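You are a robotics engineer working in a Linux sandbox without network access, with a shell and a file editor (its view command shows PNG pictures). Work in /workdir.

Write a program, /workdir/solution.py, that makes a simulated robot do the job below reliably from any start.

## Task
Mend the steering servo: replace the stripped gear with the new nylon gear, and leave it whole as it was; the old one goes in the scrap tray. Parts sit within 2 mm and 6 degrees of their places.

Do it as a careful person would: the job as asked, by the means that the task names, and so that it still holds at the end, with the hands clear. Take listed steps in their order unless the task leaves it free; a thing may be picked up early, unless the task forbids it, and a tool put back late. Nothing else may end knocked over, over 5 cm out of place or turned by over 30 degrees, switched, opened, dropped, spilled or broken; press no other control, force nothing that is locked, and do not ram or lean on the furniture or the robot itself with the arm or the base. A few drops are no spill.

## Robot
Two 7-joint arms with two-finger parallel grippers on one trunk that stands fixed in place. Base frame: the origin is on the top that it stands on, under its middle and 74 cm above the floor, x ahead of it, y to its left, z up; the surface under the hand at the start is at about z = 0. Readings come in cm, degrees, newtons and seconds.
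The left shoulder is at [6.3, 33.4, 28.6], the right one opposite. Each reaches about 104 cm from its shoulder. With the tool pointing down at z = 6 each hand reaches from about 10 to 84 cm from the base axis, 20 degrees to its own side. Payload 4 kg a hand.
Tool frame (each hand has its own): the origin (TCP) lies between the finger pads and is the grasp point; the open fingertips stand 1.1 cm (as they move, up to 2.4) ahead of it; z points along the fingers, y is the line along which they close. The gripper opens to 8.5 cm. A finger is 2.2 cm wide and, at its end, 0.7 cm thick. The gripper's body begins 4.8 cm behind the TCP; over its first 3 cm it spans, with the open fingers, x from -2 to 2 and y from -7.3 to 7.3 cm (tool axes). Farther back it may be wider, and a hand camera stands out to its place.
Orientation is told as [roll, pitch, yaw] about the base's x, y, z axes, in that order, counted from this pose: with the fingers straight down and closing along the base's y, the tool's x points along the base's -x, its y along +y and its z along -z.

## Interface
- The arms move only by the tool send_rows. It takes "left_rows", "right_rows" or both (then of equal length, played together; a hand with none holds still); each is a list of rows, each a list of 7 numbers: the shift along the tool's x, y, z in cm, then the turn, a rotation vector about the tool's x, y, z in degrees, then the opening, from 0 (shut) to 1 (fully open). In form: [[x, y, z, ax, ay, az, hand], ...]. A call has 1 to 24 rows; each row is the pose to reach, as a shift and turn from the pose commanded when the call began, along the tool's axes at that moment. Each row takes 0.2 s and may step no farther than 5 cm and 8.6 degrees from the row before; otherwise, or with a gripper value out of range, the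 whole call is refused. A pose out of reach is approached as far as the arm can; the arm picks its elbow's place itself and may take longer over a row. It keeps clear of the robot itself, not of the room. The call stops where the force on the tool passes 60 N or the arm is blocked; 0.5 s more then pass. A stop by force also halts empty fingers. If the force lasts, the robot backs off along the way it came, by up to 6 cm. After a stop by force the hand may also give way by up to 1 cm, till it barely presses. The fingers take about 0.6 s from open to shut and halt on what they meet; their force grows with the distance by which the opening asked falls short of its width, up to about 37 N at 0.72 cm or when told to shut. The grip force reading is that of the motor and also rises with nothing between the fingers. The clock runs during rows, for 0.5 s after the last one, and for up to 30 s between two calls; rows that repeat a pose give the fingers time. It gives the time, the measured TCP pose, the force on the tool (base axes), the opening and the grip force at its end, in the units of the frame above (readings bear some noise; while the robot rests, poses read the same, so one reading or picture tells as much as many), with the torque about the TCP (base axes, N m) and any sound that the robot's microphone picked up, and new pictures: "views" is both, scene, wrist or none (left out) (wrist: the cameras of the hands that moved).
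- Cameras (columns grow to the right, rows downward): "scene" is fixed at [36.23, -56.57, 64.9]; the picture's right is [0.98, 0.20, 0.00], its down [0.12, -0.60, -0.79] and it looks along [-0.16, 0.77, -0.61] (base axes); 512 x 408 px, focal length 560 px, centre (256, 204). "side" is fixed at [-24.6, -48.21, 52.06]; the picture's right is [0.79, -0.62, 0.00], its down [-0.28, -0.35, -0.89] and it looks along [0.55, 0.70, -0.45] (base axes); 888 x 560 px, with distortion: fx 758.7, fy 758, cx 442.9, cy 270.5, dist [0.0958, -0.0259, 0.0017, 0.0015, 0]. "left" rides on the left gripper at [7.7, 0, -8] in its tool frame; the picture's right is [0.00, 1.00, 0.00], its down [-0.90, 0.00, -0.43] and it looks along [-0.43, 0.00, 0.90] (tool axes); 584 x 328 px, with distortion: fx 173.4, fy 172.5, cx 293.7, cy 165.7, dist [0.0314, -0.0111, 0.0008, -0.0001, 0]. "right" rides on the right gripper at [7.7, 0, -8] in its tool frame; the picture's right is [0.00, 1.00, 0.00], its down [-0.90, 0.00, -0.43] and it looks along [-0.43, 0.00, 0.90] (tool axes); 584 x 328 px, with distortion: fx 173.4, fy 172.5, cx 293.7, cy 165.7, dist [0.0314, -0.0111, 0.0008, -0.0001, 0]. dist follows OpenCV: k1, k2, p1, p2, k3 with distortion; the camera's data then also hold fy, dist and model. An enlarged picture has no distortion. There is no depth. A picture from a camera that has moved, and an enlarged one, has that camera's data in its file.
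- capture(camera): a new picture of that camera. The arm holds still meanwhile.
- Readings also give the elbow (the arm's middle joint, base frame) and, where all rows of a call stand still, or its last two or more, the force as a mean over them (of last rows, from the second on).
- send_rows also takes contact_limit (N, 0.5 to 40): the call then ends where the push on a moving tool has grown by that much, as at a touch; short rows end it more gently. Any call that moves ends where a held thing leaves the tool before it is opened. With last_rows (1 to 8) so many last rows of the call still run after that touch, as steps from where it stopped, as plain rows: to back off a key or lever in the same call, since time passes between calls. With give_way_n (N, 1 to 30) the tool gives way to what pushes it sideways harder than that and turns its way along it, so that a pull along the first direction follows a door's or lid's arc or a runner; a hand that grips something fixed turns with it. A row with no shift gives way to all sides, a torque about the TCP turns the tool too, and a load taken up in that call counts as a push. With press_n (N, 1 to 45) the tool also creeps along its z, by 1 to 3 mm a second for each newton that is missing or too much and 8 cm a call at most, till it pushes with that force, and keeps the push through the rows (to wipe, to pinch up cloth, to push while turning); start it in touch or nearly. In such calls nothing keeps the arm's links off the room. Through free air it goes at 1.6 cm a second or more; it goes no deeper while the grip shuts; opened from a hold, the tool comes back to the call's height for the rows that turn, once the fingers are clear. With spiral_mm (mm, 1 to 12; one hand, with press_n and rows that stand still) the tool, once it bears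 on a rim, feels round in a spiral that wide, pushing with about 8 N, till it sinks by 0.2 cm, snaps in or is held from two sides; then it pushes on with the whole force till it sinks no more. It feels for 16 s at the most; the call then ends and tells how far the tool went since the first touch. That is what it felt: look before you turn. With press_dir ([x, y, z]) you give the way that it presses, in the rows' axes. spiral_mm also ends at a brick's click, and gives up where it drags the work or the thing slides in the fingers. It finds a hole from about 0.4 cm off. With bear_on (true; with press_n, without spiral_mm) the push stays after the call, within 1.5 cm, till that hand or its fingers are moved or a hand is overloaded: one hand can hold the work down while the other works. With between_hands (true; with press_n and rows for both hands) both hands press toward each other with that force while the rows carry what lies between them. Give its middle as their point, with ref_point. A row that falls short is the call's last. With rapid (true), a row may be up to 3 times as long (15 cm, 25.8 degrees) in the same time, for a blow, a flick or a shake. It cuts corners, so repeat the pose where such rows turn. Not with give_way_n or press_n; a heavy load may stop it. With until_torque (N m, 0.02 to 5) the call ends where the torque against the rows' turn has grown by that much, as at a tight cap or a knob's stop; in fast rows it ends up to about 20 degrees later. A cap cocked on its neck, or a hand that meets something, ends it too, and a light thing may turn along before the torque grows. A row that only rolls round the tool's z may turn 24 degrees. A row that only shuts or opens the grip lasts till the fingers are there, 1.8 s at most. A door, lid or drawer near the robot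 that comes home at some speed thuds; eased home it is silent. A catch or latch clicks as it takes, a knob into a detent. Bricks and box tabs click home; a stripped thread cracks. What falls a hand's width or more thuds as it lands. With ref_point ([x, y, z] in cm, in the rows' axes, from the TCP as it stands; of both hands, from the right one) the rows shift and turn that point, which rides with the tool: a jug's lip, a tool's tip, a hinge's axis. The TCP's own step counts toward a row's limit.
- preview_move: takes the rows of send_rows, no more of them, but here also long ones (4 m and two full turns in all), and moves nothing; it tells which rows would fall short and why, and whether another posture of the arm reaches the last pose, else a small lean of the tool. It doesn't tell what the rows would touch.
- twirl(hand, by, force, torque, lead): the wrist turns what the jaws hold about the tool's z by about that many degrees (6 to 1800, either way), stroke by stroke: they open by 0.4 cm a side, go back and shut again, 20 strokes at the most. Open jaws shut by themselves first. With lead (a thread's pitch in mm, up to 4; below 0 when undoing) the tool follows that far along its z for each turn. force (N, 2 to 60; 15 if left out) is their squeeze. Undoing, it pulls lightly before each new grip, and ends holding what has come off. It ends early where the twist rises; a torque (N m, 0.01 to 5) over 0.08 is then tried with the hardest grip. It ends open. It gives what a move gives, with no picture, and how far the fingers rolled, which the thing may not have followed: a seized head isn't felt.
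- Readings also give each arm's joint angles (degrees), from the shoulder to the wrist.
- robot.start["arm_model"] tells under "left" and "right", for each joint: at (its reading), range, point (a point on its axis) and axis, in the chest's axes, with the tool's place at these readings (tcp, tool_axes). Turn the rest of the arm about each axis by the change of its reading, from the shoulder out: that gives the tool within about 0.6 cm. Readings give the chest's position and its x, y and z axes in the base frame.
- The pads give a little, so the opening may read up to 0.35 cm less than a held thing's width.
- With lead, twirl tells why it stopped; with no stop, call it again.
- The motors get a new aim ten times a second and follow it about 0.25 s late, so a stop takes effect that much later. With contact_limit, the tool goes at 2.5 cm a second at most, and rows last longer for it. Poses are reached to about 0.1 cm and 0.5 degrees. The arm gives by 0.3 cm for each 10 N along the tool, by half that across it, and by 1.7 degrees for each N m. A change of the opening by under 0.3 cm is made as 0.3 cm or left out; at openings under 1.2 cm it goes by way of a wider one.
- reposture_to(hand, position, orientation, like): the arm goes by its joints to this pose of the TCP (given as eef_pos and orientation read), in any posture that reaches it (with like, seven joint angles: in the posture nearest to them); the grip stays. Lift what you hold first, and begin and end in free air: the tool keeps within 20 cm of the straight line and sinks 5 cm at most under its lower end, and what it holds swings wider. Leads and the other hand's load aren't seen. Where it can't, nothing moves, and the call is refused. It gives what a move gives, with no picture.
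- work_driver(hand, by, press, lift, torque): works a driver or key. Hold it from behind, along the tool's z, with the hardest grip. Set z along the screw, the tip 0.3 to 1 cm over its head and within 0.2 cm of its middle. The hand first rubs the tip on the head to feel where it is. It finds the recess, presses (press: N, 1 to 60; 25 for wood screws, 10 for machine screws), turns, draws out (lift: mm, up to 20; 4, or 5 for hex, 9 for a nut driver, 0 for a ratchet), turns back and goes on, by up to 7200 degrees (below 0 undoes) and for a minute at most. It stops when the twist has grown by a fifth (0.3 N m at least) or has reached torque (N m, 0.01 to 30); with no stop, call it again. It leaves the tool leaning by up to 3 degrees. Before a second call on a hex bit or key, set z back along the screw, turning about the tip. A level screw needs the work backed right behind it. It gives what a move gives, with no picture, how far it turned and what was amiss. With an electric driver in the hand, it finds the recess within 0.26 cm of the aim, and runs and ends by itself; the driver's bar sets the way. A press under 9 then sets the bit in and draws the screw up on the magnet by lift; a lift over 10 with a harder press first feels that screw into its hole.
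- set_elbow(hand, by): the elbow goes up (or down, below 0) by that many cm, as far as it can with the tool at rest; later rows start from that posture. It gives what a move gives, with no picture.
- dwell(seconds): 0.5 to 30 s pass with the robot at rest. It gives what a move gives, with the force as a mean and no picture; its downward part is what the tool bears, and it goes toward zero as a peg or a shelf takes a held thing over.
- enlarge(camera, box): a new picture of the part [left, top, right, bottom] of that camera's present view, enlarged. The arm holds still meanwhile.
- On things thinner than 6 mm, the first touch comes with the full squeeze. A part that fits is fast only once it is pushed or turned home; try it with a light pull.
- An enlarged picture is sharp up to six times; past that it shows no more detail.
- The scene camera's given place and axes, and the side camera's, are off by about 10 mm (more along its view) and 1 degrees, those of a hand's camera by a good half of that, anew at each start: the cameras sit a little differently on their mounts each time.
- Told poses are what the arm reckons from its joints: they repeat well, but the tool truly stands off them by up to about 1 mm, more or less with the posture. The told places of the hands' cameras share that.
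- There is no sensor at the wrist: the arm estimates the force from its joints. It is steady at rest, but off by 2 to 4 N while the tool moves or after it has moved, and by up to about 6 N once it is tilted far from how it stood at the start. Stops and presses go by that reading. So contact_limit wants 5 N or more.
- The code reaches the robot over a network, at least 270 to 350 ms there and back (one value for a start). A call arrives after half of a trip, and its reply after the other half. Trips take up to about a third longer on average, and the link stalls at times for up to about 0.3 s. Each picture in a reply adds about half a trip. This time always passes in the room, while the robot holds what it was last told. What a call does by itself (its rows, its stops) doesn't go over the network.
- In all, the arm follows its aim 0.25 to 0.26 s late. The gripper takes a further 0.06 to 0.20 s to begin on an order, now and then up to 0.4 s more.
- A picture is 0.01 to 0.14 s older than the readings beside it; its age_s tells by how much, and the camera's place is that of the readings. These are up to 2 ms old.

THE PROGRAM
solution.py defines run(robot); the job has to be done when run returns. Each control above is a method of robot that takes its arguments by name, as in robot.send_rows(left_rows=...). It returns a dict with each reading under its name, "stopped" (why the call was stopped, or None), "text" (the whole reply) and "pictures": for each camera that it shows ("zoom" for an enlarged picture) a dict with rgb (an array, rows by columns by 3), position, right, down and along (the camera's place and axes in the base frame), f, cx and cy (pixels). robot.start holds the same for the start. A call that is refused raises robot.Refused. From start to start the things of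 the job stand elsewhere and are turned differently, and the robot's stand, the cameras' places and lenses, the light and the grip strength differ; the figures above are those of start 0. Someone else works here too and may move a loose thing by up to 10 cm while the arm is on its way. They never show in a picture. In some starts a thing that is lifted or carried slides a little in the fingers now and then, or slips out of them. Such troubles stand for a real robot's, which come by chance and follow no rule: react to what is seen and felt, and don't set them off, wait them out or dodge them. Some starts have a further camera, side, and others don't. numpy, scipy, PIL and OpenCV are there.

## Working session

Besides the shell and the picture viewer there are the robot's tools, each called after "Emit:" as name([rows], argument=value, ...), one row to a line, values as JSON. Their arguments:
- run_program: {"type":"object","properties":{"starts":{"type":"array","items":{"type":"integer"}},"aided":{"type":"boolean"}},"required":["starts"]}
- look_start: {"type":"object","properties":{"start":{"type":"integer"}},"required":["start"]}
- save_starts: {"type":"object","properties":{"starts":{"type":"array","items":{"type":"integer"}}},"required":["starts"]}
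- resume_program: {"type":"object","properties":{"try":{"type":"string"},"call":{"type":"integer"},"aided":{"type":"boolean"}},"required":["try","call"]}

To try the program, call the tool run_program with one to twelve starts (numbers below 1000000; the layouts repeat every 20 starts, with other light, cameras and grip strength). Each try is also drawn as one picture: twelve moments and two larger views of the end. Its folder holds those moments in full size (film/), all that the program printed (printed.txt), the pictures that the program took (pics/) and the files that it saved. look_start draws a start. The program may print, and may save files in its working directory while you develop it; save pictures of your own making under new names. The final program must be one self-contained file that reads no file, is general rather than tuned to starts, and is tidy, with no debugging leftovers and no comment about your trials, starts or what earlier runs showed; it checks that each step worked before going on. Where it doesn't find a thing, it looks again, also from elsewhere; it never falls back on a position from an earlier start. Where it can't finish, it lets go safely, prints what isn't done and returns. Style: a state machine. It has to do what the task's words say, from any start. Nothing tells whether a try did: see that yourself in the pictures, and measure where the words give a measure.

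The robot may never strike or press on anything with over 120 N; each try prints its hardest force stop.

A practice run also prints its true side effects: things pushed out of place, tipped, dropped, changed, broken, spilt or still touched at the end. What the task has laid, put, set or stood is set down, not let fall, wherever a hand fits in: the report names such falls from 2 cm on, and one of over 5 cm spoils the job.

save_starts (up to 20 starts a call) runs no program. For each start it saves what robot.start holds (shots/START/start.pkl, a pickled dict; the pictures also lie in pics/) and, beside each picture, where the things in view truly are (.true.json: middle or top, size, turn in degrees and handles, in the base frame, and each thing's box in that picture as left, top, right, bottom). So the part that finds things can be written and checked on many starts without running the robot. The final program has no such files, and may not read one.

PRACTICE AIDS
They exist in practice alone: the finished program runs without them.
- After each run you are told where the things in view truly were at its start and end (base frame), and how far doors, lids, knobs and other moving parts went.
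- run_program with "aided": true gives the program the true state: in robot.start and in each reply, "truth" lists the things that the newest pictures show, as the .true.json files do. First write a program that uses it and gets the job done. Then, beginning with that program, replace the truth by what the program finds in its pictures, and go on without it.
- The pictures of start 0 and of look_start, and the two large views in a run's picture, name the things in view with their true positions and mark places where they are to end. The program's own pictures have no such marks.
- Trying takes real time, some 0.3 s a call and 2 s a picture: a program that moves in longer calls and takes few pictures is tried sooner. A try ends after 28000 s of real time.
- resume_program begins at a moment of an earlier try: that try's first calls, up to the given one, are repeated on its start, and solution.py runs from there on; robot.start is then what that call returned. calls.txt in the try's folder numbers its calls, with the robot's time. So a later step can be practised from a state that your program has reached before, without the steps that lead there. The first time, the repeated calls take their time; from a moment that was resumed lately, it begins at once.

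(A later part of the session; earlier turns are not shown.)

```bash
cd /workdir && cat src/30_vision.py
```

```text
# ---------------------------------------------------------------------------
# Vision
# ---------------------------------------------------------------------------

SURE_FIT = 0.42             # the share of a model's edges that must show in a picture
DOUBTFUL_FIT = 0.24         # and the share that is worth a closer look
PINNED = 6                  # so many edge samples must hold a fit in every direction
FAINT_EDGE = 0.07
WARMTH = vec(1, -1, 0)      # of a tint: its redness less its blueness
FLAT = (0.003, 0.03)        # the slack in height and lean of a thing that stands flat
PROPPED = (0.1, 1.0)        # of one that rests on an edge
FREE = (0.4, 6.0)           # and of one that may lie anyhow
FINE_STAGES = (0.1, 0.03), (0.06, 0.02), (0.04, 0.015), (0.04, 0.015)


class View:
    """An undistorted picture with its camera's pose and what blocks its sight."""

    def __init__(self, picture, mount=Pose(), cover=()):
        u, _, vt = np.linalg.svd(np.stack([picture[k] for k in ("right", "down", "along")], 1))
        self.told = Pose(picture["position"], u @ vt)
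        self.pose = self.told @ mount
        self.rgb = picture["rgb"]
        self.f = picture["f"]
        self.centre = vec(picture["cx"], picture["cy"]) - 0.5
        self.size = vec(*self.rgb.shape[1::-1])
        self.cover = cover
        self.gradient_cache = {}

    def project(self, points, pose=None):
        q = (pose or self.pose).into(points)
        return self.centre + self.f * q[..., :2] / np.maximum(q[..., 2:], 0.1)

    def contains(self, points):
        pixels = self.project(points)
        return ((pixels > 3) & (pixels < self.size - 4)).all(-1)

    def ray(self, pixels):
        q = (np.asarray(pixels, float) - self.centre) / self.f
        return np.concatenate([q, np.ones_like(q[..., :1])], -1) @ self.pose.rot.T

    def ground(self, pixels, z):
        ray = self.ray(pixels)
        return self.pose.pos + ray * ((z - self.pose.pos[2]) / ray[..., 2:])

    def slid(self, pose, point, z):
        """The pose moved along the line of sight through the point, till its foot is at z."""
        return pose.shifted(self.ground(self.project(point), point[2] + z - pose.pos[2]) - point)

    def scale(self, point):
        """Pixels for each cm at the point."""
        return self.f / max(self.pose.into(point)[2], 1.0)

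    def normals(self, points, directions):
        pixels = self.project(points)
        along = unit(self.project(points + 0.01 * directions) - pixels)
        return pixels, along[:, ::-1] * vec(1, -1)

    def gradients(self, blur):
        """Colour gradients along the columns and the rows, scaled to a step's height."""
        blur = round(max(blur, 0.9) * 4) / 4
        if blur not in self.gradient_cache:
            image = cv2.GaussianBlur(np.log(self.rgb.astype(np.float32) + 40), (0, 0), blur)
            self.gradient_cache[blur] = [
                cv2.Scharr(image, -1, dx, 1 - dx, scale=2.5 * (blur + 0.4) / 32) for dx in (1, 0)]
        return self.gradient_cache[blur]

    def edge_field(self, blur):
        """Edge directions as doubled angles, of length near 1 on any clear edge."""
        gx, gy = self.gradients(blur)
        xx, yy, xy = (gx * gx).sum(2), (gy * gy).sum(2), (gx * gy).sum(2)
        energy = xx + yy
        level = energy + 0.5 * cv2.GaussianBlur(energy, (0, 0), 2.5 * blur) + FAINT_EDGE ** 2
        return np.dstack([(xx - yy) / level, 2 * xy / level])

    def clear(self, points, cover=()):
        """Which of the points lie in the picture with nothing before them."""
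        clear = self.contains(points)
        for frame, blocks in (*cover, *self.cover):
            near, far = frame.into(points), frame.into(self.pose.pos)
            for block in blocks:
                clear &= ~block.hides(near, far)
        return clear

    def shows(self, points, cover=()):
        """The same for a grid of points."""
        return self.clear(points.reshape(-1, 3), cover).reshape(points.shape[:2])

    def yellow_outline(self):
        """The view with nothing in it but the filled outline of its largest yellow patch."""
        tints = tint(cv2.GaussianBlur(self.rgb, (0, 0), 1.0))
        yellow = tints[..., 1] + 1.5 * np.maximum(tints[..., 0], 0) < -0.45
        patches, _ = cv2.findContours(np.uint8(yellow), cv2.RETR_EXTERNAL, cv2.CHAIN_APPROX_SIMPLE)
        view = copy(self)
        view.rgb, view.gradient_cache = np.full_like(self.rgb, 100), {}
        for hull in sorted(map(cv2.convexHull, patches), key=cv2.contourArea)[-1:]:
            cv2.fillConvexPoly(view.rgb, hull, (200, 200, 200))
        return view

    def colours(self, points):
        """The tints at a grid of points."""
        pixels = self.project(points).astype(np.float32)
        return tint(cv2.remap(self.rgb, pixels, None, cv2.INTER_LINEAR))


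def tint(rgb):
    """Redness, blueness and brightness; a change of the light only adds to these."""
    red, green, blue = np.moveaxis(np.log(np.asarray(rgb, float) + 10), -1, 0)
    return np.stack([red - green, blue - green, (red + green + blue) / 3], -1)


def likeness(tints, colour):
    wanted = tint(colour)
    spread = 0.12 + 0.25 * norm(wanted[:2])
    return np.exp(-0.5 * norm((tints - wanted) / vec(spread, spread, 0.5)) ** 2)


def bluish(tints):
    return (tints[..., 0] < -0.05) & (tints[..., 1] > 0.04) & (tints[..., 1] < 0.42)


def doubled(normals):
    return np.stack([normals[:, 0] ** 2 - normals[:, 1] ** 2, 2 * normals[:, 0] * normals[:, 1]], 1)


def scan(shape, view, guesses, radius, grain, cover=()):
    """Slides each guessed pose over the picture; gives (score, pose), best first."""
    scale = view.scale(guesses[0].pos)
    stride = max(1, int(grain * scale))
    steps = int(radius * scale / stride) + 1
    field = view.edge_field(grain * scale)[::stride, ::stride]
    field = np.pad(field, ((steps, steps + 1), (steps, steps + 1), (0, 0)))
    windows = np.lib.stride_tricks.sliding_window_view(field, (2 * steps + 1,) * 2, (0, 1))
    results = []
    for guess in guesses:
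        points, directions, _ = shape.seen(guess, view, cover)
        if len(points) < 12:
            continue
        pixels, normals = view.normals(guess.out(points), directions @ guess.rot.T)
        column, row = np.round(pixels / stride).astype(int).T
        scores = np.tensordot(doubled(normals).astype(np.float32), windows[row, column], 2)
        best = np.unravel_index(scores.argmax(), scores.shape)
        middle = guess.out(points.mean(0))
        moved = view.ground(view.project(middle) + stride * (vec(*best[::-1]) - steps), middle[2])
        results.append((scores[best] / np.sqrt(len(points) + 10), guess.shifted(moved - middle)))
    return sorted(results, key=lambda result: -result[0])


class Match:
    """For each visible sample of a shape, the edge found nearest to it in a view."""

    def __init__(self, shape, pose, view, reach, blur, cover=()):
        self.view = view
        points, directions, index = shape.seen(pose, view, cover)
        self.visible = len(points)
        self.points, self.index = points, index
        self.normals = self.pixels = np.zeros((0, 2))
        if not len(points):
            return
        pixels, normals = view.normals(pose.out(points), directions @ pose.rot.T)
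        scale = view.scale(pose.pos)
        reach = max(reach * scale, 1.5)
        offsets = np.linspace(-reach - 1, reach + 1, 2 * int(min(reach, 12)) + 7)
        probes = (pixels[:, None] + offsets[:, None] * normals[:, None]).astype(np.float32)
        gx, gy = (cv2.remap(g, probes, None, cv2.INTER_LINEAR) for g in view.gradients(blur * scale))
        nx, ny = normals[:, 0, None, None], normals[:, 1, None, None]
        across, along = norm(gx * nx + gy * ny), norm(gx * ny - gy * nx)
        before, peak, after = across[:, :-2], across[:, 1:-1], across[:, 2:]
        good = (peak > before) & (peak >= after) & (peak > FAINT_EDGE) & (along[:, 1:-1] < 0.6 * peak)
        merit = good * peak ** 0.5 * np.exp(-(offsets[1:-1] / reach) ** 2)
        rows = np.flatnonzero(good.any(1))
        best = merit.argmax(1)[rows]
        a, b, c = before[rows, best], peak[rows, best], after[rows, best]
        shift = offsets[1 + best] + (offsets[1] - offsets[0]) * (a - c) / (2 * (a - 2 * b + c))
        self.points, self.index, self.normals = points[rows], index[rows], normals[rows]
        self.pixels = pixels[rows] + shift[:, None] * self.normals

    def errors(self, pose, camera=None):
        offsets = self.view.project(pose.out(self.points), camera) - self.pixels
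        return (offsets * self.normals).sum(1)


@dataclass
class Fit:
    pose: Pose = None
    fitting: int = 0        # so many of the visible edge samples lie on an edge in the picture
    visible: int = 0
    pinning: float = 0.0    # and so many of them hold it in its weakest direction

    @property
    def share(self):
        return self.fitting / (self.visible + 10)

    @property
    def merit(self):
        return self.fitting * self.share


def nudged(pose, change):
    return Pose(pose.pos + change[:3], turn(change[3:]) @ pose.rot)


def refine(shape, view, pose, slack, stages, cover=()):
    """Pulls the shape's edges onto those in the view.

    slack is how far the height (cm) and the lean (degrees) may stray from the guess;
    each stage is the reach of the edge search and the blur, both in cm.
    """
    weight = 1 / vec(5, 5, slack[0], slack[1], slack[1], 20)
    change = np.zeros(6)
    for reach, blur in stages:
        match = Match(shape, nudged(pose, change), view, reach, blur, cover)
        spread = max(0.3 * reach * view.scale(pose.pos), 0.5)

        def errors(x):
            return match.errors(nudged(pose, x)) / spread

        for _ in range(4):
            error = errors(change)
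            slope = np.stack([(errors(change + d) - error) / 1e-3 for d in 1e-3 * np.eye(6)], 1)
            trust = 0.15 / (1 + error ** 2) ** 2
            change -= np.linalg.solve(slope.T @ (trust[:, None] * slope) + np.diag(weight ** 2),
                                      slope.T @ (trust * error) + weight ** 2 * change)
    normals = match.normals[np.abs(errors(change)) < 2]
    pinning = np.linalg.eigvalsh(normals.T @ normals)[0]
    return Fit(nudged(pose, change), len(normals), match.visible, pinning)


def best_fit(model, view, guesses, radius, slack, cover):
    """The best fit of the model near one of the guessed poses."""
    grain, fits = max(0.09, 0.04 * model.radius), [Fit()]
    stages = (4 * grain, grain), (2 * grain, grain), (0.15, 0.08)
    ranked = [pose for _, pose in scan(model.outline, view, guesses, radius, grain, cover)]
    found = ranked[:3] + [pose for pose in ranked[3:] if pose.tilt < 1][:1]
    for pose in ranked[3:]:
        if len(found) < 7 and all(pose.angle_to(other) > 15 for other in found):
            found.append(pose)
    found = [refine(model.outline, view, pose, slack, stages, cover).pose for pose in found]
    spins = np.unique(np.linspace(-0.5, 0.5, 21) * model.period * model.round)
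    for pose in found + guesses * (len(guesses) == 1):
        spun = [pose.spun(spin) for spin in spins]
        for _, start in scan(model.detail, view, spun, max(0.35, 3 * grain), 0.03, cover)[:1]:
            fits.append(refine(model.detail, view, start, slack, FINE_STAGES, cover))
    best = max(fits, key=lambda fit: fit.merit)
    for _ in range(2):
        if model.round and slack == FREE and DOUBTFUL_FIT < best.share < 0.55:
            middle = best.pose.out(model.middle)
            near = [best.pose.swung(best.pose.rot @ vec(x, y, spin), middle)
                    for x in range(-6, 7, 3) for y in range(-6, 7, 3) for spin in (-4, -2, 0, 2, 4)]
            fits += [refine(model.detail, view, start, slack, FINE_STAGES, cover)
                     for _, start in scan(model.detail, view, near, 0.3, 0.03, cover)[:6]]
            best = max(fits, key=lambda fit: fit.merit)
    return best


def locate(model, view, guesses, radius, slack, cover=()):
    """The best fit, or for a thing whose ends look much alike, its reverse if that is better."""
    fit = best_fit(model, view, guesses, radius, slack, cover)
    if model.period == 360 and fit.pose:
        reverse = best_fit(model, view, [fit.pose.spun(180)], 1.0, slack, cover)
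        if reverse.fitting > fit.fitting + 8:
            return reverse
    return fit


def tumbled(model, view, point, cover):
    """Likely poses of a thing that has fallen onto another, where the view shows the point."""
    guesses = [Pose(view.ground(view.project(point), height) - rot @ model.middle, rot)
               for height in (3.5, 6.0) for rot in Rotation.random(800, 0).as_matrix()]
    stages = [(share * model.radius, 0.05 * model.radius) for share in (0.28, 0.16, 0.08, 0.04)]
    fits = [refine(model.outline, view, pose, (1.5, 15.0), stages, cover)
            for _, pose in scan(model.outline, view, guesses, 2.5, 0.07 * model.radius, cover)[:40]]
    return [fit.pose for fit in sorted(fits, key=lambda fit: -fit.merit)[:8]]


def sight(model, view, pose, cover):
    """The (match, pose) of an upright thing for a camera that may be well off, or None."""
    middle = pose.out(model.middle)
    guesses = [view.slid(pose, middle, BOARD_TOP + rise) for rise in (0, -0.8, 0.8)]
    fit = locate(model, view, guesses, 2.0, (1.0, 1.5), cover)
    if fit.share > SURE_FIT:
        return Match(model.detail, fit.pose, view, 0.05, 0.015, cover), fit.pose
    return None


def solve_mount(sightings):
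    """From (match, pose) pairs of one upright thing: the camera's mount, the thing, the misfit."""
    first = sightings[0][1]

    def unpack(x):
        pose = Pose.of((first.pos[0] + x[6], first.pos[1] + x[7], BOARD_TOP), first.yaw + x[8])
        return nudged(Pose(), x[:6]), pose, x[9:].reshape(-1, 3)

    def errors(x):
        camera, pose, strays = unpack(x)
        misses = [match.errors(pose.shifted(stray), match.view.told @ camera) / 3
                  for (match, _), stray in zip(sightings, strays)]
        return np.concatenate([*misses, x[:6], strays.ravel() / 0.03])

    camera, pose, strays = unpack(least_squares(errors, np.zeros(9 + 3 * len(sightings))).x)
    return camera, pose, norm(strays).max()


def grid(xs, ys, z):
    x, y = np.meshgrid(xs, ys)
    return np.dstack([x, y, np.full(x.shape, z)])


def find_board(view):
    """The board's frame: on the table, x along the board and y away from the robot."""
    step = 0.4
    points = grid(np.arange(-10, 75, step), np.arange(-45, 55, step), BOARD_TOP)
    blue = bluish(view.colours(points)).astype(np.uint8)
    count, labels = cv2.connectedComponents(cv2.morphologyEx(blue, cv2.MORPH_OPEN, np.ones((5, 5))))
    edges = Shape().box(BOARD_HALF, 0, BOARD_TOP, 0.0, step=1.0, foot=False)
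    for label in range(1, count):
        region = points[labels == label][:, :2].astype(np.float32)
        centre, size, angle = cv2.minAreaRect(region)
        if size[0] < size[1]:
            size, angle = size[::-1], angle + 90
        filled = len(region) * step ** 2 > 0.5 * np.prod(2 * BOARD_HALF)
        if filled and np.abs(size - 2 * BOARD_HALF).max() < 3:
            stages = (1.5, 0.3), (0.8, 0.2), (0.5, 0.0)
            fit = refine(edges, view, Pose.of((*centre, 0), angle), (1.0, FLAT[1]), stages)
            if fit.share > 0.55:
                board = Pose.of(at_height(fit.pose.pos, 0), fit.pose.yaw)
                return board.spun(180 * (board.into(vec(0, 0, 0))[1] > 0))
    return None


def find_leaflet(view, board):
    """The y and the slope of the leaflet's foot, where the bare wood behind the board ends."""
    step, first = 0.2, BOARD_HALF[1] + 0.7
    along = np.arange(-24.0, 25.0)
    points = board.out(grid(along, np.arange(first, 24, step), 0.0))
    wood = view.colours(points) @ WARMTH > 0.4
    ends = view.shows(points).all(0) & ~wood[-5:].any(0)
    x, y = along[ends], first + step * wood.sum(0)[ends]
    if len(x) >= 15:
        line = least_squares(lambda p: p[0] + p[1] * x - y, (np.median(y), 0),
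                             loss="cauchy", f_scale=0.3)
        if (np.abs(line.fun) < 0.5).sum() >= 15:
            return tuple(line.x)
    return first, 0.0


def spots(view, board, model, height):
    """Places on and round the board that have the model's colour and size: (strength, point)."""
    step = 0.25
    points = board.out(grid(np.arange(-36, 36, step), np.arange(-28, 20, step), height))
    tints = view.colours(points)
    clear = view.shows(points)
    plain = clear & bluish(tints)
    if plain.sum() < 100:
        return []
    tints += tint(BOARD_COLOUR) - np.median(tints[plain], 0)
    like = likeness(tints, model.colour) * clear
    size = model.radius / step
    strength = cv2.GaussianBlur(like, (0, 0), 0.5 * size) - cv2.GaussianBlur(like, (0, 0), 1.3 * size)
    peaks = (strength > 0.03) & (strength == cv2.dilate(strength, np.ones((int(2 * size),) * 2)))
    return list(zip(strength[peaks], points[peaks]))
```

```bash
cd /workdir && cat src/40_hand.py
```

```text
# ---------------------------------------------------------------------------
# The hands.  A hand's frame is that of its tool, turned so that z points up.
# ---------------------------------------------------------------------------

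FULL_OPENING = 8.5
JAW_PLAY = 1.1      # the fingers go round a part so much wider than it
SQUEEZE = 1.0       # and are told to close so much narrower
WRIST_HEIGHT = 31.0
TOUCH = 6.0


class Setback(Exception):
    """A step did not work as meant; the job goes on from what is known now."""


class Shortfall(Setback):
    """A hand did not get where it was sent."""


def fingertip(opening):
    """How far the fingertips stand ahead of the TCP."""
    return np.sqrt(32.7 - (opening / 2 - 0.6) ** 2) - 3.3


def finger_blocks(opening):
    tip, half = -fingertip(opening), opening / 2
    blocks = [Block((2.2, 7.0), 4.8, 9.0)]
    for side in (1, -1):
        blocks += [Block((1.1, 0.37), tip, tip + 3.8, (0, side * (half + 0.35))),
                   Block((0.8, 0.45), tip + 0.8, tip + 3.8, (0, side * (half + 1.15))),
                   Block((1.5, 1.8), tip + 3.8, 4.8, (0, side * (half + 1.9)))]
    return blocks


def hand_points(*openings):
    """Points on the fingers at these openings, on the camera and on the wrist."""
    blocks = [Block((2.2, 2.5), 6.5, 11.0, (-7.7, 0)), Block(5.0, 9.0, WRIST_HEIGHT)]
    for opening in openings:
        blocks += finger_blocks(opening)
    return np.vstack([block.corners() for block in blocks])


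class Hand:
    def __init__(self, robot, side):
        self.robot, self.side = robot, side
        self.reading = robot.start
        self.shoulder = vec(*robot.start["chest position"]) + robot.start["arm_model"][side]["point"][1]
        self.lens = View(robot.start["pictures"][side])
        self.camera = self.pose.inverse() @ self.lens.told
        self.mount = Pose()
        self.calibrated = False
        self.aim = self.pose
        self.asked = FULL_OPENING
        self.barred = []        # poses that the hand could not get to
        self.sounds = ""

    def read(self, name):
        return np.array(self.reading[f"{self.side}_{name}"], float)

    @property
    def pose(self):
        rotation = Rotation.from_euler("xyz", self.read("orientation"), degrees=True)
        return Pose(self.read("eef_pos"), rotation.as_matrix())

    @property
    def opening(self):
        return float(self.read("grip_width"))

    @property
    def load(self):
        return -self.read("contact_force")[2]

    def twist(self, pose):
        """How far the wrist is rolled from the middle of its range."""
        return wrap(pose.yaw - bearing(pose.pos - self.shoulder) + 180)

    @property
    def roll(self):
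        """The present twist, which may be more than half a turn."""
        joint = self.read("joint angles")[6] * (1 if self.side == "right" else -1)
        return joint + wrap(self.twist(self.aim) - joint)

    def strain(self, pose):
        """A cost that grows toward the ends of the arm's reach."""
        span = norm(pose.out(WRIST_HEIGHT * UP) - self.shoulder)
        return (0.7 * max(29 - span, 0, span - 70) + max(abs(self.twist(pose)) - 125, 0) / 8
                + pose.tilt / 10 + (max(pose.tilt - 20, 0) / 15) ** 2)

    def route(self, goal, step, turn_step=8.0):
        """Poses on the way to the goal that swing round the shoulder and spare the wrist."""
        twists = [self.roll, self.twist(goal)]
        if abs(twists[1] - twists[0]) > 345:
            twists[1] = twists[0] + wrap(twists[1] - twists[0])
        ends = [vec(norm((pose.pos - self.shoulder)[:2]), bearing(pose.pos - self.shoulder),
                    pose.pos[2], twist, *pose.lean)
                for pose, twist in zip((self.aim, goal), twists)]
        change = ends[1] - ends[0]
        arc = np.radians(change[1]) * max(ends[0][0], ends[1][0])
        turning = abs(change[1] + change[3]) + norm(change[4:])
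        count = int(max(norm(vec(change[0], arc, change[2])) / step, turning / turn_step)) + 1
        return [Pose.of(at_height(self.shoulder + radius * heading(azimuth), z),
                        azimuth + twist - 180, lean)
                for radius, azimuth, z, twist, *lean in np.linspace(*ends, count + 1)[1:]]

    def rows(self, poses):
        rows, turned = [], vec(0, 0, 0)
        for step in (self.aim.inverse() @ pose for pose in poses):
            short = turn_vector(step.rot)
            turned = min(short, short - 360 * unit(short), key=lambda way: norm(way - turned))
            rows.append([*POINTING_DOWN @ step.pos, *POINTING_DOWN @ turned,
                         self.asked / FULL_OPENING])
        return {f"{self.side}_rows": np.array(rows).tolist()}

    def reaches(self, goal, height):
        """Whether the arm can get to the goal by way of that height."""
        if any(norm(goal.pos - pose.pos) < 1.5 and goal.angle_to(pose) < 12 for pose in self.barred):
            return False
        above = Pose(at_height(goal.pos, max(goal.pos[2], height)), goal.rot)
        rows = self.rows([*self.route(above, 12.0, 40.0), goal])
        if "every row is in reach" in self.robot.preview_move(**rows)["text"]:
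            return True
        self.barred.append(goal)
        return False

    def send(self, poses, **options):
        """Plays the poses; says whether the call ran to its end."""
        for first in range(0, len(poses), 20):
            chunk = poses[first:first + 20]
            self.reading = self.robot.send_rows(**self.rows(chunk), **options)
            self.sounds += "".join(line for line in self.reading["text"].splitlines() if "heard" in line)
            self.aim = chunk[-1]
            if self.reading["stopped"] or norm(self.pose.pos - self.aim.pos) > 1.5:
                self.aim = self.pose
                if "left the tool" in (self.reading["stopped"] or ""):
                    raise Setback(f"something slipped out of the {self.side} hand")
                return False
        return True

    def move(self, goal, step=3.0):
        """Goes through free air to the goal."""
        for _ in range(2):
            if not self.send([*self.route(goal, step), goal]):
                break
            miss = np.r_[self.pose.pos - goal.pos, turn_vector(self.pose.rot @ goal.rot.T)]
            if norm(miss[:3]) < 0.3 and norm(miss[3:]) < 1.5:
                self.aim = nudged(goal, 0.3 * miss)
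                return
            self.aim = self.pose
        self.barred.append(goal)
        raise Shortfall(f"the {self.side} hand did not get where it was sent")

    def rise(self, height, step=3.0):
        if self.aim.pos[2] < height - 0.3:
            self.move(Pose(at_height(self.aim.pos, height), self.aim.rot), step)

    def travel(self, goal, height):
        """Goes to the goal, crossing the bench no lower than that height."""
        self.rise(height)
        if goal.pos[2] < height:
            self.move(Pose(at_height(goal.pos, height), goal.rot))
        self.move(goal)

    def sink(self, depth, step, limit=TOUCH):
        """Goes straight down by that much, or till it touches; says whether it touched."""
        start, count = self.aim, int(depth / step) + 1
        poses = [start.shifted(-drop * UP) for drop in np.linspace(0, depth, count + 1)[1:]]
        if self.send(poses, contact_limit=limit):
            return False
        self.aim = Pose(at_height(start.pos, self.pose.pos[2]), start.rot)
        return True

    def press(self, force, slide=(0, 0, 0), **options):
        """Pushes down with that force, and may slide sideways; the push stays till it eases off."""
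        shares = np.minimum(np.arange(1, 9) / 5, 1)
        self.send([self.aim.shifted(share * vec(*slide)) for share in shares], press_n=force,
                  press_dir=(POINTING_DOWN @ -self.aim.rot[2]).tolist(), **options)

    def ease_off(self):
        self.press(2)
        self.aim = Pose(self.pose.pos, self.aim.rot)

    def jaws(self, opening):
        opening = float(np.clip(opening, 0, FULL_OPENING))
        if abs(opening - self.asked) > 0.05:
            self.asked = opening
            self.send([self.aim])

    def look(self, point=None, radius=None):
        """An enlarged picture of what lies within the radius of the point, or the whole view."""
        middle, half = self.lens.size / 2, self.lens.size / 2
        if point is not None:
            camera = self.pose @ self.camera @ self.mount
            distance = norm(point - camera.pos)
            depth = max(camera.into(point)[2], 1.0)
            half = half * np.clip(self.lens.f * radius * distance / depth ** 2 / half[1], 1 / 6, 1)
            middle = np.clip(self.lens.project(point, camera), half, self.lens.size - half)
        box = np.round([*middle - half, *middle + half]).astype(int).tolist()
        picture = self.robot.enlarge(camera=self.side, box=box)["pictures"]["zoom"]
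        return View(picture, self.mount, [(self.pose, finger_blocks(self.opening))])
```

```bash
cd /workdir && cat src/50_bench.py
```

```text
# ---------------------------------------------------------------------------
# What is known of the bench, and the choice of grasps and places
# ---------------------------------------------------------------------------

TRAVEL_HEIGHT = 14.0
LEAFLET_FOOT = 12.0         # the leaflet stands at least so far from the board's middle line
LEAFLET_LEAN = 0.6
WALL = 31.0                 # and the wall so far
TRUNK = 9.0                 # the radius of the robot's foot
TIPPED = 8.0                # a part that leans more than this is not upright
PIN_LEAN = 26.0             # how far the hand may lean when it sets a part on a pin
MOST_LEAN = 63              # and how far at all
HOPELESS = 100.0
TRAY_CREEP = (24.0, 48.0)   # a tray that has crept round by this much is turned back
TRAY_TURN = 20.0


@dataclass
class Plan:
    grasp: Pose     # the hand, in the frame of the part
    width: float    # the part's, between the fingers
    berth: Pose     # where the part is to end, in the upright frame of its host or of the base
    lift: float     # how far short of that the hand has to stop, for the fingers' sake


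class Bench:
    def __init__(self):
        self.board = None
        self.leaflet = 0.0, 0.0
        self.servo = Thing("servo", servo_model())
        self.tray = Thing("scrap tray", tray_model(), Handling(0 * UP, 0.5, Grip(2.1, 0.32, 0.6)))
        self.peg = Thing("peg", peg_model())
        gear = Handling(DECK * UP, 1.7, Grip(0.7, 2.3, 0.48), pitch=10.0, alike=30.0)
        self.nylon = Thing("nylon gear", gear_model((245, 243, 231)), gear)
        self.stripped = Thing("stripped gear", gear_model((114, 86, 56)), gear)
        self.output = Thing("output gear", output_gear_model(), Handling(
            vec(PIN_SPACING, 0, DECK), 1.35, Grip(1.28, 2.3, 0.6), pitch=10.0))
        self.cover = Thing("gear cover", cover_model(), Handling(
            vec(-0.2, 0, 4.08), 3.6, Grip(1.5, 3.5, 1.0), Grip(1.3, 8.02, 1.0, 90.0), snaps=True))
        self.horn = Thing("servo horn", horn_model(), Handling(
            vec(PIN_SPACING, 0, 6.79), 0.9, Grip(1.04, 2.58, 0.72), Grip(0.25, 1.28, 0.45, floor=0.58),
            pitch=45.0))
        self.parts = [self.horn, self.cover, self.output, self.stripped, self.nylon]
        self.things = [self.servo, self.tray, self.peg, *self.parts]
        for part in self.parts[:-1]:
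            part.host, part.place = self.servo, part.home
        self.spoilt_spots = []
        self.tray_at_first = None

    def ends(self):
        """Each part with the place where it is to end, in the order of the work."""
        return [(self.stripped, self.tray),
                *((part, self.servo) for part in (self.nylon, self.output, self.cover, self.horn))]

    def next_step(self):
        """The part that is to move next, and its new host; with no host it goes on the board."""
        steps = [(part, host) for part, host in self.ends() if part.host is not host]
        if self.nylon.host is not self.servo:
            aside = {self.output: self.peg, self.stripped: self.tray}
            steps = [(part, aside.get(part)) for part in self.seated()] + steps
        if not steps:
            return self.tray if self.tray_turn() else None, None
        strays = [(part, None) for part in self.parts if part is not steps[0][0] and self.in_the_way(part)]
        return (strays + steps)[0]

    def tray_turn(self):
        """How far to turn the tray back: tipped over the board's edge, it creeps during the work."""
        first, now = self.tray_at_first, self.tray.pose
        angle = wrap(first.yaw - now.yaw, 180)
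        crept = norm(first.pos - now.pos) < 4.5 and TRAY_CREEP[0] < abs(angle) < TRAY_CREEP[1]
        return np.copysign(TRAY_TURN, angle) if crept else 0.0

    def lost(self):
        return [thing for thing in self.things if not thing.place]

    def seated(self):
        return [part for part in self.parts if part.host is self.servo]

    def appearance(self, thing):
        """The thing's model; that of the servo takes in the parts that sit in it."""
        model = thing.model
        for part in self.seated() if thing is self.servo else ():
            shapes = (shape.plus(part.model.plain, part.home.pos)
                      for shape in (model.plain, model.outline, model.detail))
            model = Model(*shapes, part.model.colour if part is self.cover else model.colour)
        return model

    def solids(self, near, without=()):
        return [(thing.pose, thing.model.blocks) for thing in self.things
                if thing.pose and thing not in without and norm(thing.pose.pos - near) < 22]

    def ground(self, points):
        inside = (np.abs(self.board.into(points)[..., :2]) < BOARD_HALF).all(-1)
        return BOARD_TOP * inside

    def supports(self, point):
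        """The heights of the surfaces on which a part near the point may lie."""
        around = at_height(point, 0) + 1.5 * heading(np.arange(0, 360, 90))
        heights = set(self.ground(around))
        for thing in (self.servo, self.tray, self.cover):
            for block in thing.model.blocks[:3] if thing.pose else ():
                top = thing.pose.out(block.centre + block.half * UP)[2]
                if block.distance(thing.pose.into(at_height(point, top))) < 1.0:
                    heights.add(round(top, 1))
        return sorted(heights)

    def propped(self, view, rim, yaw):
        """The tray, flat or tipped over the board's edge, where the view shows its rim's middle."""
        pixel, top = view.project(rim), self.tray.model.height * UP
        base = grid(*(np.linspace(-half, half, 17) for half in TRAY_RIM[:2]), 0.0).reshape(-1, 3)
        base = base @ turn(yaw * UP).T
        pose = Pose.of(at_height(rim, BOARD_TOP / 2), yaw)
        for _ in range(2):
            place = view.ground(pixel, pose.out(top)[2]) - pose.rot @ top
            x, y, z = linprog(UP, -base - UP, -self.ground(place + base), bounds=(None, None)).x
            pose = Pose.of(at_height(place, z), yaw, np.degrees(vec(y, -x, 0)))
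        return view.slid(pose.shifted(rim - pose.out(top)), rim, z)

    def promise(self, thing, view, point):
        """How likely the thing is to be at a spot of its colour."""
        foot = view.ground(view.project(point), BOARD_TOP)
        taken = not view.clear(foot[None], self.solids(foot, [thing]))[0]
        off_limits = self.room(at_height(point, 0)) < 0 or norm(foot[:2]) < TRUNK
        far = 0.0 if thing.last_seen is None else norm((point - thing.last_seen)[:2])
        return np.exp(-far / 20) * (0.25 if taken else 1.0) * (0.15 if off_limits else 1.0)

    def mistaken(self, part, view, pose, cover):
        """Whether what fits as the part is something else, going by its place and its colour."""
        wheels = [other.pose.out(other.handling.grip.height * UP) for other in self.parts
                  if other.pose and other.model.round and other is not part]
        wheels += [self.servo.pose.out(BRASS_GEAR)] if self.servo.pose else []
        if part.model.round and any(norm(pose.out(part.handling.grip.height * UP) - wheel) < 1.0
                                    for wheel in wheels):
            return True
        if part.pose:
            return False
        body = pose.out(part.model.core)
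        shown = view.clear(body, cover)
        hull = pose.out(part.model.hull)
        buried = any(block.distance(frame.into(hull)).min() < -0.55
                     for frame, blocks in cover for block in blocks)
        if shown.mean() < 0.4 or buried:
            return True
        seen = np.median(view.colours(body[None, shown])[0] @ WARMTH)
        wanted = tint(part.model.colour) @ WARMTH
        return abs(seen - wanted) > 0.3 + 0.5 * abs(wanted)

    def lying(self, thing, view, point):
        """Every way in which the thing may lie where the view shows the point."""
        if thing is self.tray:
            outward = self.board.rot @ (np.sign(self.board.into(point)) * vec(1, 1, 0))
            return [self.propped(view, point + shift * outward, yaw)
                    for shift in (-1.0, 1.0) for yaw in range(0, 180, 6)]
        model, turns = thing.model, []
        for tilt in {*model.tilts, *[90] * (thing in self.parts)}:
            flat = tilt in (0, 180)
            step = 6 if not model.round else 360 if flat else 24
            hinges = (0,) if flat or model.round else (0, 90, 180, 270)
            turns += [turn(yaw * UP) @ turn(tilt * heading(hinge))
                      for yaw in range(0, 360, step) for hinge in hinges]
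        heights = self.supports(point) if thing in self.parts else [BOARD_TOP]
        guesses = []
        for pose in (model.lying(rot, height * UP) for rot in turns for height in heights):
            middle = pose.out(model.middle)
            guesses.append(pose.shifted(view.ground(view.project(point), middle[2]) - middle))
        if heights[-1] > BOARD_TOP:
            guesses += tumbled(model, view, point, self.solids(point, [thing]))
        return guesses

    def level(self, part, pose):
        """The height of the seat or the surface on which the part stands upright, if it does."""
        seats = (self.servo, part.home.pos), (self.peg, PEG_SHOULDER * UP)
        places = [host.pose.out(seat) for host, seat in seats if host.pose]
        places.append(at_height(pose.pos, self.ground(pose.pos)))
        heights = [place[2] for place in places if norm(place - pose.pos) < 0.35]
        return heights[0] if heights and pose.tilt < 5 else None

    def settle(self, thing, pose):
        """Notes the thing's pose, and what it sits in or on."""
        thing.put(Pose(pose.pos) if thing is self.peg else pose)
        if thing is self.tray:
            self.tray_at_first = self.tray_at_first or pose
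        if thing not in self.parts:
            return
        if self.servo.pose:
            off = (self.servo.pose @ thing.home).inverse() @ pose
            spin = 0.0 if thing.model.round else off.yaw
            if norm(off.pos) < 0.18 and off.tilt < 4 and abs(spin) < 4:
                thing.put(pose, self.servo)
        if self.peg.pose and norm(self.peg.pose.into(pose.pos) - PEG_SHOULDER * UP) < 0.4:
            thing.put(pose, self.peg)
        if self.tray.pose:
            inside = self.tray.pose.into(thing.middle)
            if (np.abs(inside[:2]) < TRAY_RIM[:2]).all() and inside[2] < 2.0:
                thing.put(pose, self.tray)

    def in_the_way(self, part):
        """Whether a loose part lies on the servo or close beside it, or a good one in the tray."""
        if part.host or not part.pose:
            return part.host is self.tray and part is not self.stripped
        corners = self.servo.pose.into(part.pose.out(part.model.corners))
        return Block((5.0, 3.6), 0, 12).distance(corners).min() < 0

    def room(self, points):
        """How far the points stay from the leaflet and the wall behind it."""
        x, y, z = self.board.into(points).T
        foot = np.maximum(self.leaflet[0] + self.leaflet[1] * x - 0.8, LEAFLET_FOOT)
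        return (np.minimum(foot + LEAFLET_LEAN * z, WALL) - y).min()

    def crowding(self, points, without=()):
        """A cost that grows as the points come near anything, or stray low over unknown ground."""
        solids = self.solids(at_height(points[points[:, 2].argmin()], 0), without)
        solids.append((self.board, [Block(BOARD_HALF, 0, BOARD_TOP)]))
        low = points[points[:, 2] < TRAVEL_HEIGHT - 2]
        gaps = [self.room(points) / 3, points[:, 2].min()]
        for frame, blocks in solids if len(low) else ():
            local = frame.into(low)
            gaps += [block.distance(local).min() for block in blocks]
        gaps = np.array(gaps)
        astray = (np.abs(self.board.into(low[low[:, 2] < 9])[:, :2]) - BOARD_HALF - 6).max(initial=0)
        return 1.5 * (np.maximum(1.4 - gaps, 0) ** 2).sum() + astray / 2 + HOPELESS * (gaps.min() < 0.02)

    def free_spots(self, part, hands):
        """The roomiest places on the board, handy to the servo, that the hands can reach."""
        reach = BOARD_HALF - part.model.radius - 1.5
        points = self.board.out(grid(*(np.arange(-r, r, 0.5) for r in reach), BOARD_TOP)).reshape(-1, 3)
        gap = np.full(len(points), 5.0 + part.model.radius)
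        for thing in self.things:
            if thing.pose and thing is not part and not isinstance(thing.host, Hand):
                frame, half = thing.model.footprint(thing.pose)
                gap = np.minimum(gap, Block(half, -20, 20).distance(frame.into(points)))
        if part is self.horn and self.cover.host is self.servo:
            for reserved in self.free_spots(self.cover, hands)[:1]:
                gap = np.minimum(gap, norm(points - reserved) - self.cover.model.radius)
        cost = 0.08 * norm(points - self.servo.pose.pos) - gap
        for hand in hands:
            cost += 0.5 * np.maximum(30 - norm((points - hand.shoulder)[:, :2]), 0)
        free, found = gap > part.model.radius, []
        for spot in self.spoilt_spots:
            free &= norm(points - spot) > 3
        while free.any() and len(found) < 2:
            found.append(points[free][cost[free].argmin()])
            free &= norm(points - found[-1]) > 5
        return found

    def berths(self, part, host, places, hold):
        """The poses in which the part, so held, may be left on that host, each with a cost."""
        if part is self.tray:
            return [(0.0, part.pose.spun(self.tray_turn()))]
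        if host is self.servo:
            home = self.servo.pose @ part.home
            return [(2.0 * bool(spin % part.handling.alike), home.spun(spin))
                    for spin in np.arange(0, 360, part.handling.pitch)]
        berths = []
        for tilt in (0,) if host is self.peg else part.model.tilts:
            no_gain = tilt > max(part.pose.tilt - 20, 0) and not isinstance(part.host, Hand)
            cost = 0.0 if host else tilt / 15 + 40 * no_gain
            for pitch in {tilt, -tilt % 360}:
                lean = least_turn(hold.rot[2], turn((0, pitch, 0)) @ UP)
                if norm(lean) <= MOST_LEAN:
                    pose = part.model.lying(turn(lean) @ hold.rot.T, 0 * UP)
                    berths += [(cost + rank, place @ pose) for rank, place in places]
        return berths

    def stances(self, part, grip):
        """Frames at the grip, as upright as may be, along whose y the fingers can close."""
        pose = part.pose
        if part is self.tray:
            return [pose @ Pose.of(at_height(TRAY_RIM * heading(wall), grip.height), wall + spin)
                    for wall in range(0, 360, 90) for spin in (90, -90)]
        if not part.model.round:
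            spins = grip.spin + vec(0, 180)
        elif pose.tilt < TIPPED:
            spins = np.arange(0, 360, 10) - part.home.yaw
        elif pose.tilt < 180 - TIPPED:
            spins = bearing(pose.rot[2]) + vec(0, 15, -15, 30, -30, 180, 195, 165, 210, 150)
        else:
            spins = np.arange(0, 360, 30)
        lines = [line for line in heading(spins + 90) @ pose.rot.T if abs(line[2]) < 0.5]
        return [Pose(pose.out(grip.height * UP), np.stack([x, y, np.cross(x, y)], 1))
                for y in lines for x in [unit(np.cross(y, UP))]]

    def grasps(self, part, grip):
        """The poses in which a hand may take the part by that grip, each with a cost."""
        pose, fingers = part.pose, finger_blocks(grip.width)
        tips = np.vstack([fingers[1].corners(), fingers[4].corners()])
        floors = (UP, part.model.bottom(pose) + grip.floor), (pose.axis, pose.pos @ pose.axis + 0.2)
        leans = range(-MOST_LEAN, MOST_LEAN + 1, 7) if self.tipped(part) else (0, 12, -12, 22, -22)
        grasps = []
        for frame, lean in product(self.stances(part, grip), leans):
            frame, options = frame @ Pose(rot=turn((0, lean, 0))), []
            for shift in (0, 0.4, -0.4, 0.75, -0.75):
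                grasp = frame @ Pose((shift, 0, fingertip(grip.width) - grip.depth))
                lift = max([0.0] + [(level - (grasp.out(tips) @ up).min()) / (grasp.axis @ up)
                                    for up, level in floors if grasp.axis @ up > 0.4])
                if lift < grip.depth - 0.1:
                    cost = 1.2 * abs(shift) + 4 * lift + 8 * abs(frame.rot[2, 1])
                    options.append((cost, grasp.shifted(lift * grasp.axis)))
            grasps += cheapest(options)[:1 if self.tipped(part) else 3]
        return grasps

    def tipped(self, part):
        return part is not self.tray and part.pose.tilt > TIPPED

    def plan(self, hand, part, host, hands):
        """The best way for the hand to take the part to the host, or None if there is none."""
        held, on_pin = part.host is hand, host in (self.servo, self.peg)
        if held:
            width, grasps = hand.asked + SQUEEZE, [(0.0, hand.pose)]
        else:
            for grip in filter(None, (part.handling.grip, part.handling.spare)):
                width, grasps = grip.width, self.grasps(part, grip)
                if grasps:
                    break
        points, known = hand_points(width, part.clear_opening(width)), {}

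        def judge(pose):
            """The cost of having the hand there, and its twist."""
            key = (*np.round(pose.pos, 1), *np.round(pose.rot[:2].ravel() * 30))
            if key not in known:
                crowding = self.crowding(pose.out(points), [part])
                known[key] = hand.strain(pose) + crowding, hand.twist(pose)
            return known[key]

        def next_cost(berth):
            """What it will cost to take up again a part that is left tipped."""
            place, lean = berth.out(part.model.middle) + 2 * UP, 40 * unit(berth.lean)
            poses = [Pose.of(place, bearing(berth.axis) + spin, lean) for spin in (0, 180)]
            return sum(min(judge(pose)[0], 40) for pose in poses) / 2

        if host:
            spots = [host.pose.out((PEG_SHOULDER if host is self.peg else TRAY_FLOOR + 0.4) * UP)]
        else:
            spots = self.free_spots(part, hands)
        places = [(rank, Pose.of(spot, yaw)) for rank, spot in enumerate(spots) for yaw in range(0, 360, 20)]
        may_drop = not (part.handling.snaps and on_pin) if held else self.tipped(part) and not on_pin
        lifts = np.arange(0, 0.7 if on_pin else 1.0, 0.3) if may_drop else (0.0,)
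        twist, options = hand.roll, []
        if not held:
            grasps = [(extra + judge(grasp)[0] + abs(judge(grasp)[1] - twist) / 150, grasp)
                      for extra, grasp in grasps]
        for grasp_cost, grasp in cheapest(grasps)[:160]:
            hold, twist = part.pose.inverse() @ grasp, hand.twist(grasp)
            for extra, berth in self.berths(part, host, places, hold):
                if not host and part is not self.tray and berth.tilt > TIPPED:
                    extra += next_cost(berth) / 2
                for lift in lifts:
                    goal = berth.shifted(lift * UP) @ hold
                    if not on_pin or goal.tilt < PIN_LEAN:
                        cost, goal_twist = judge(goal)
                        total = grasp_cost + extra + 4 * lift + cost + abs(goal_twist - twist) / 150
                        options.append((total, grasp, goal, Plan(hold, width, berth, lift)))
        for _, grasp, goal, way in cheapest(options):
            if (held or hand.reaches(grasp, TRAVEL_HEIGHT)) and hand.reaches(goal, TRAVEL_HEIGHT):
                way.berth = host.pose.upright.inverse() @ way.berth if host else way.berth
                return way
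        return None


def cheapest(options):
    """The options that are not hopeless, by their cost, which is their first item."""
    return sorted((option for option in options if option[0] < HOPELESS), key=lambda option: option[0])
```

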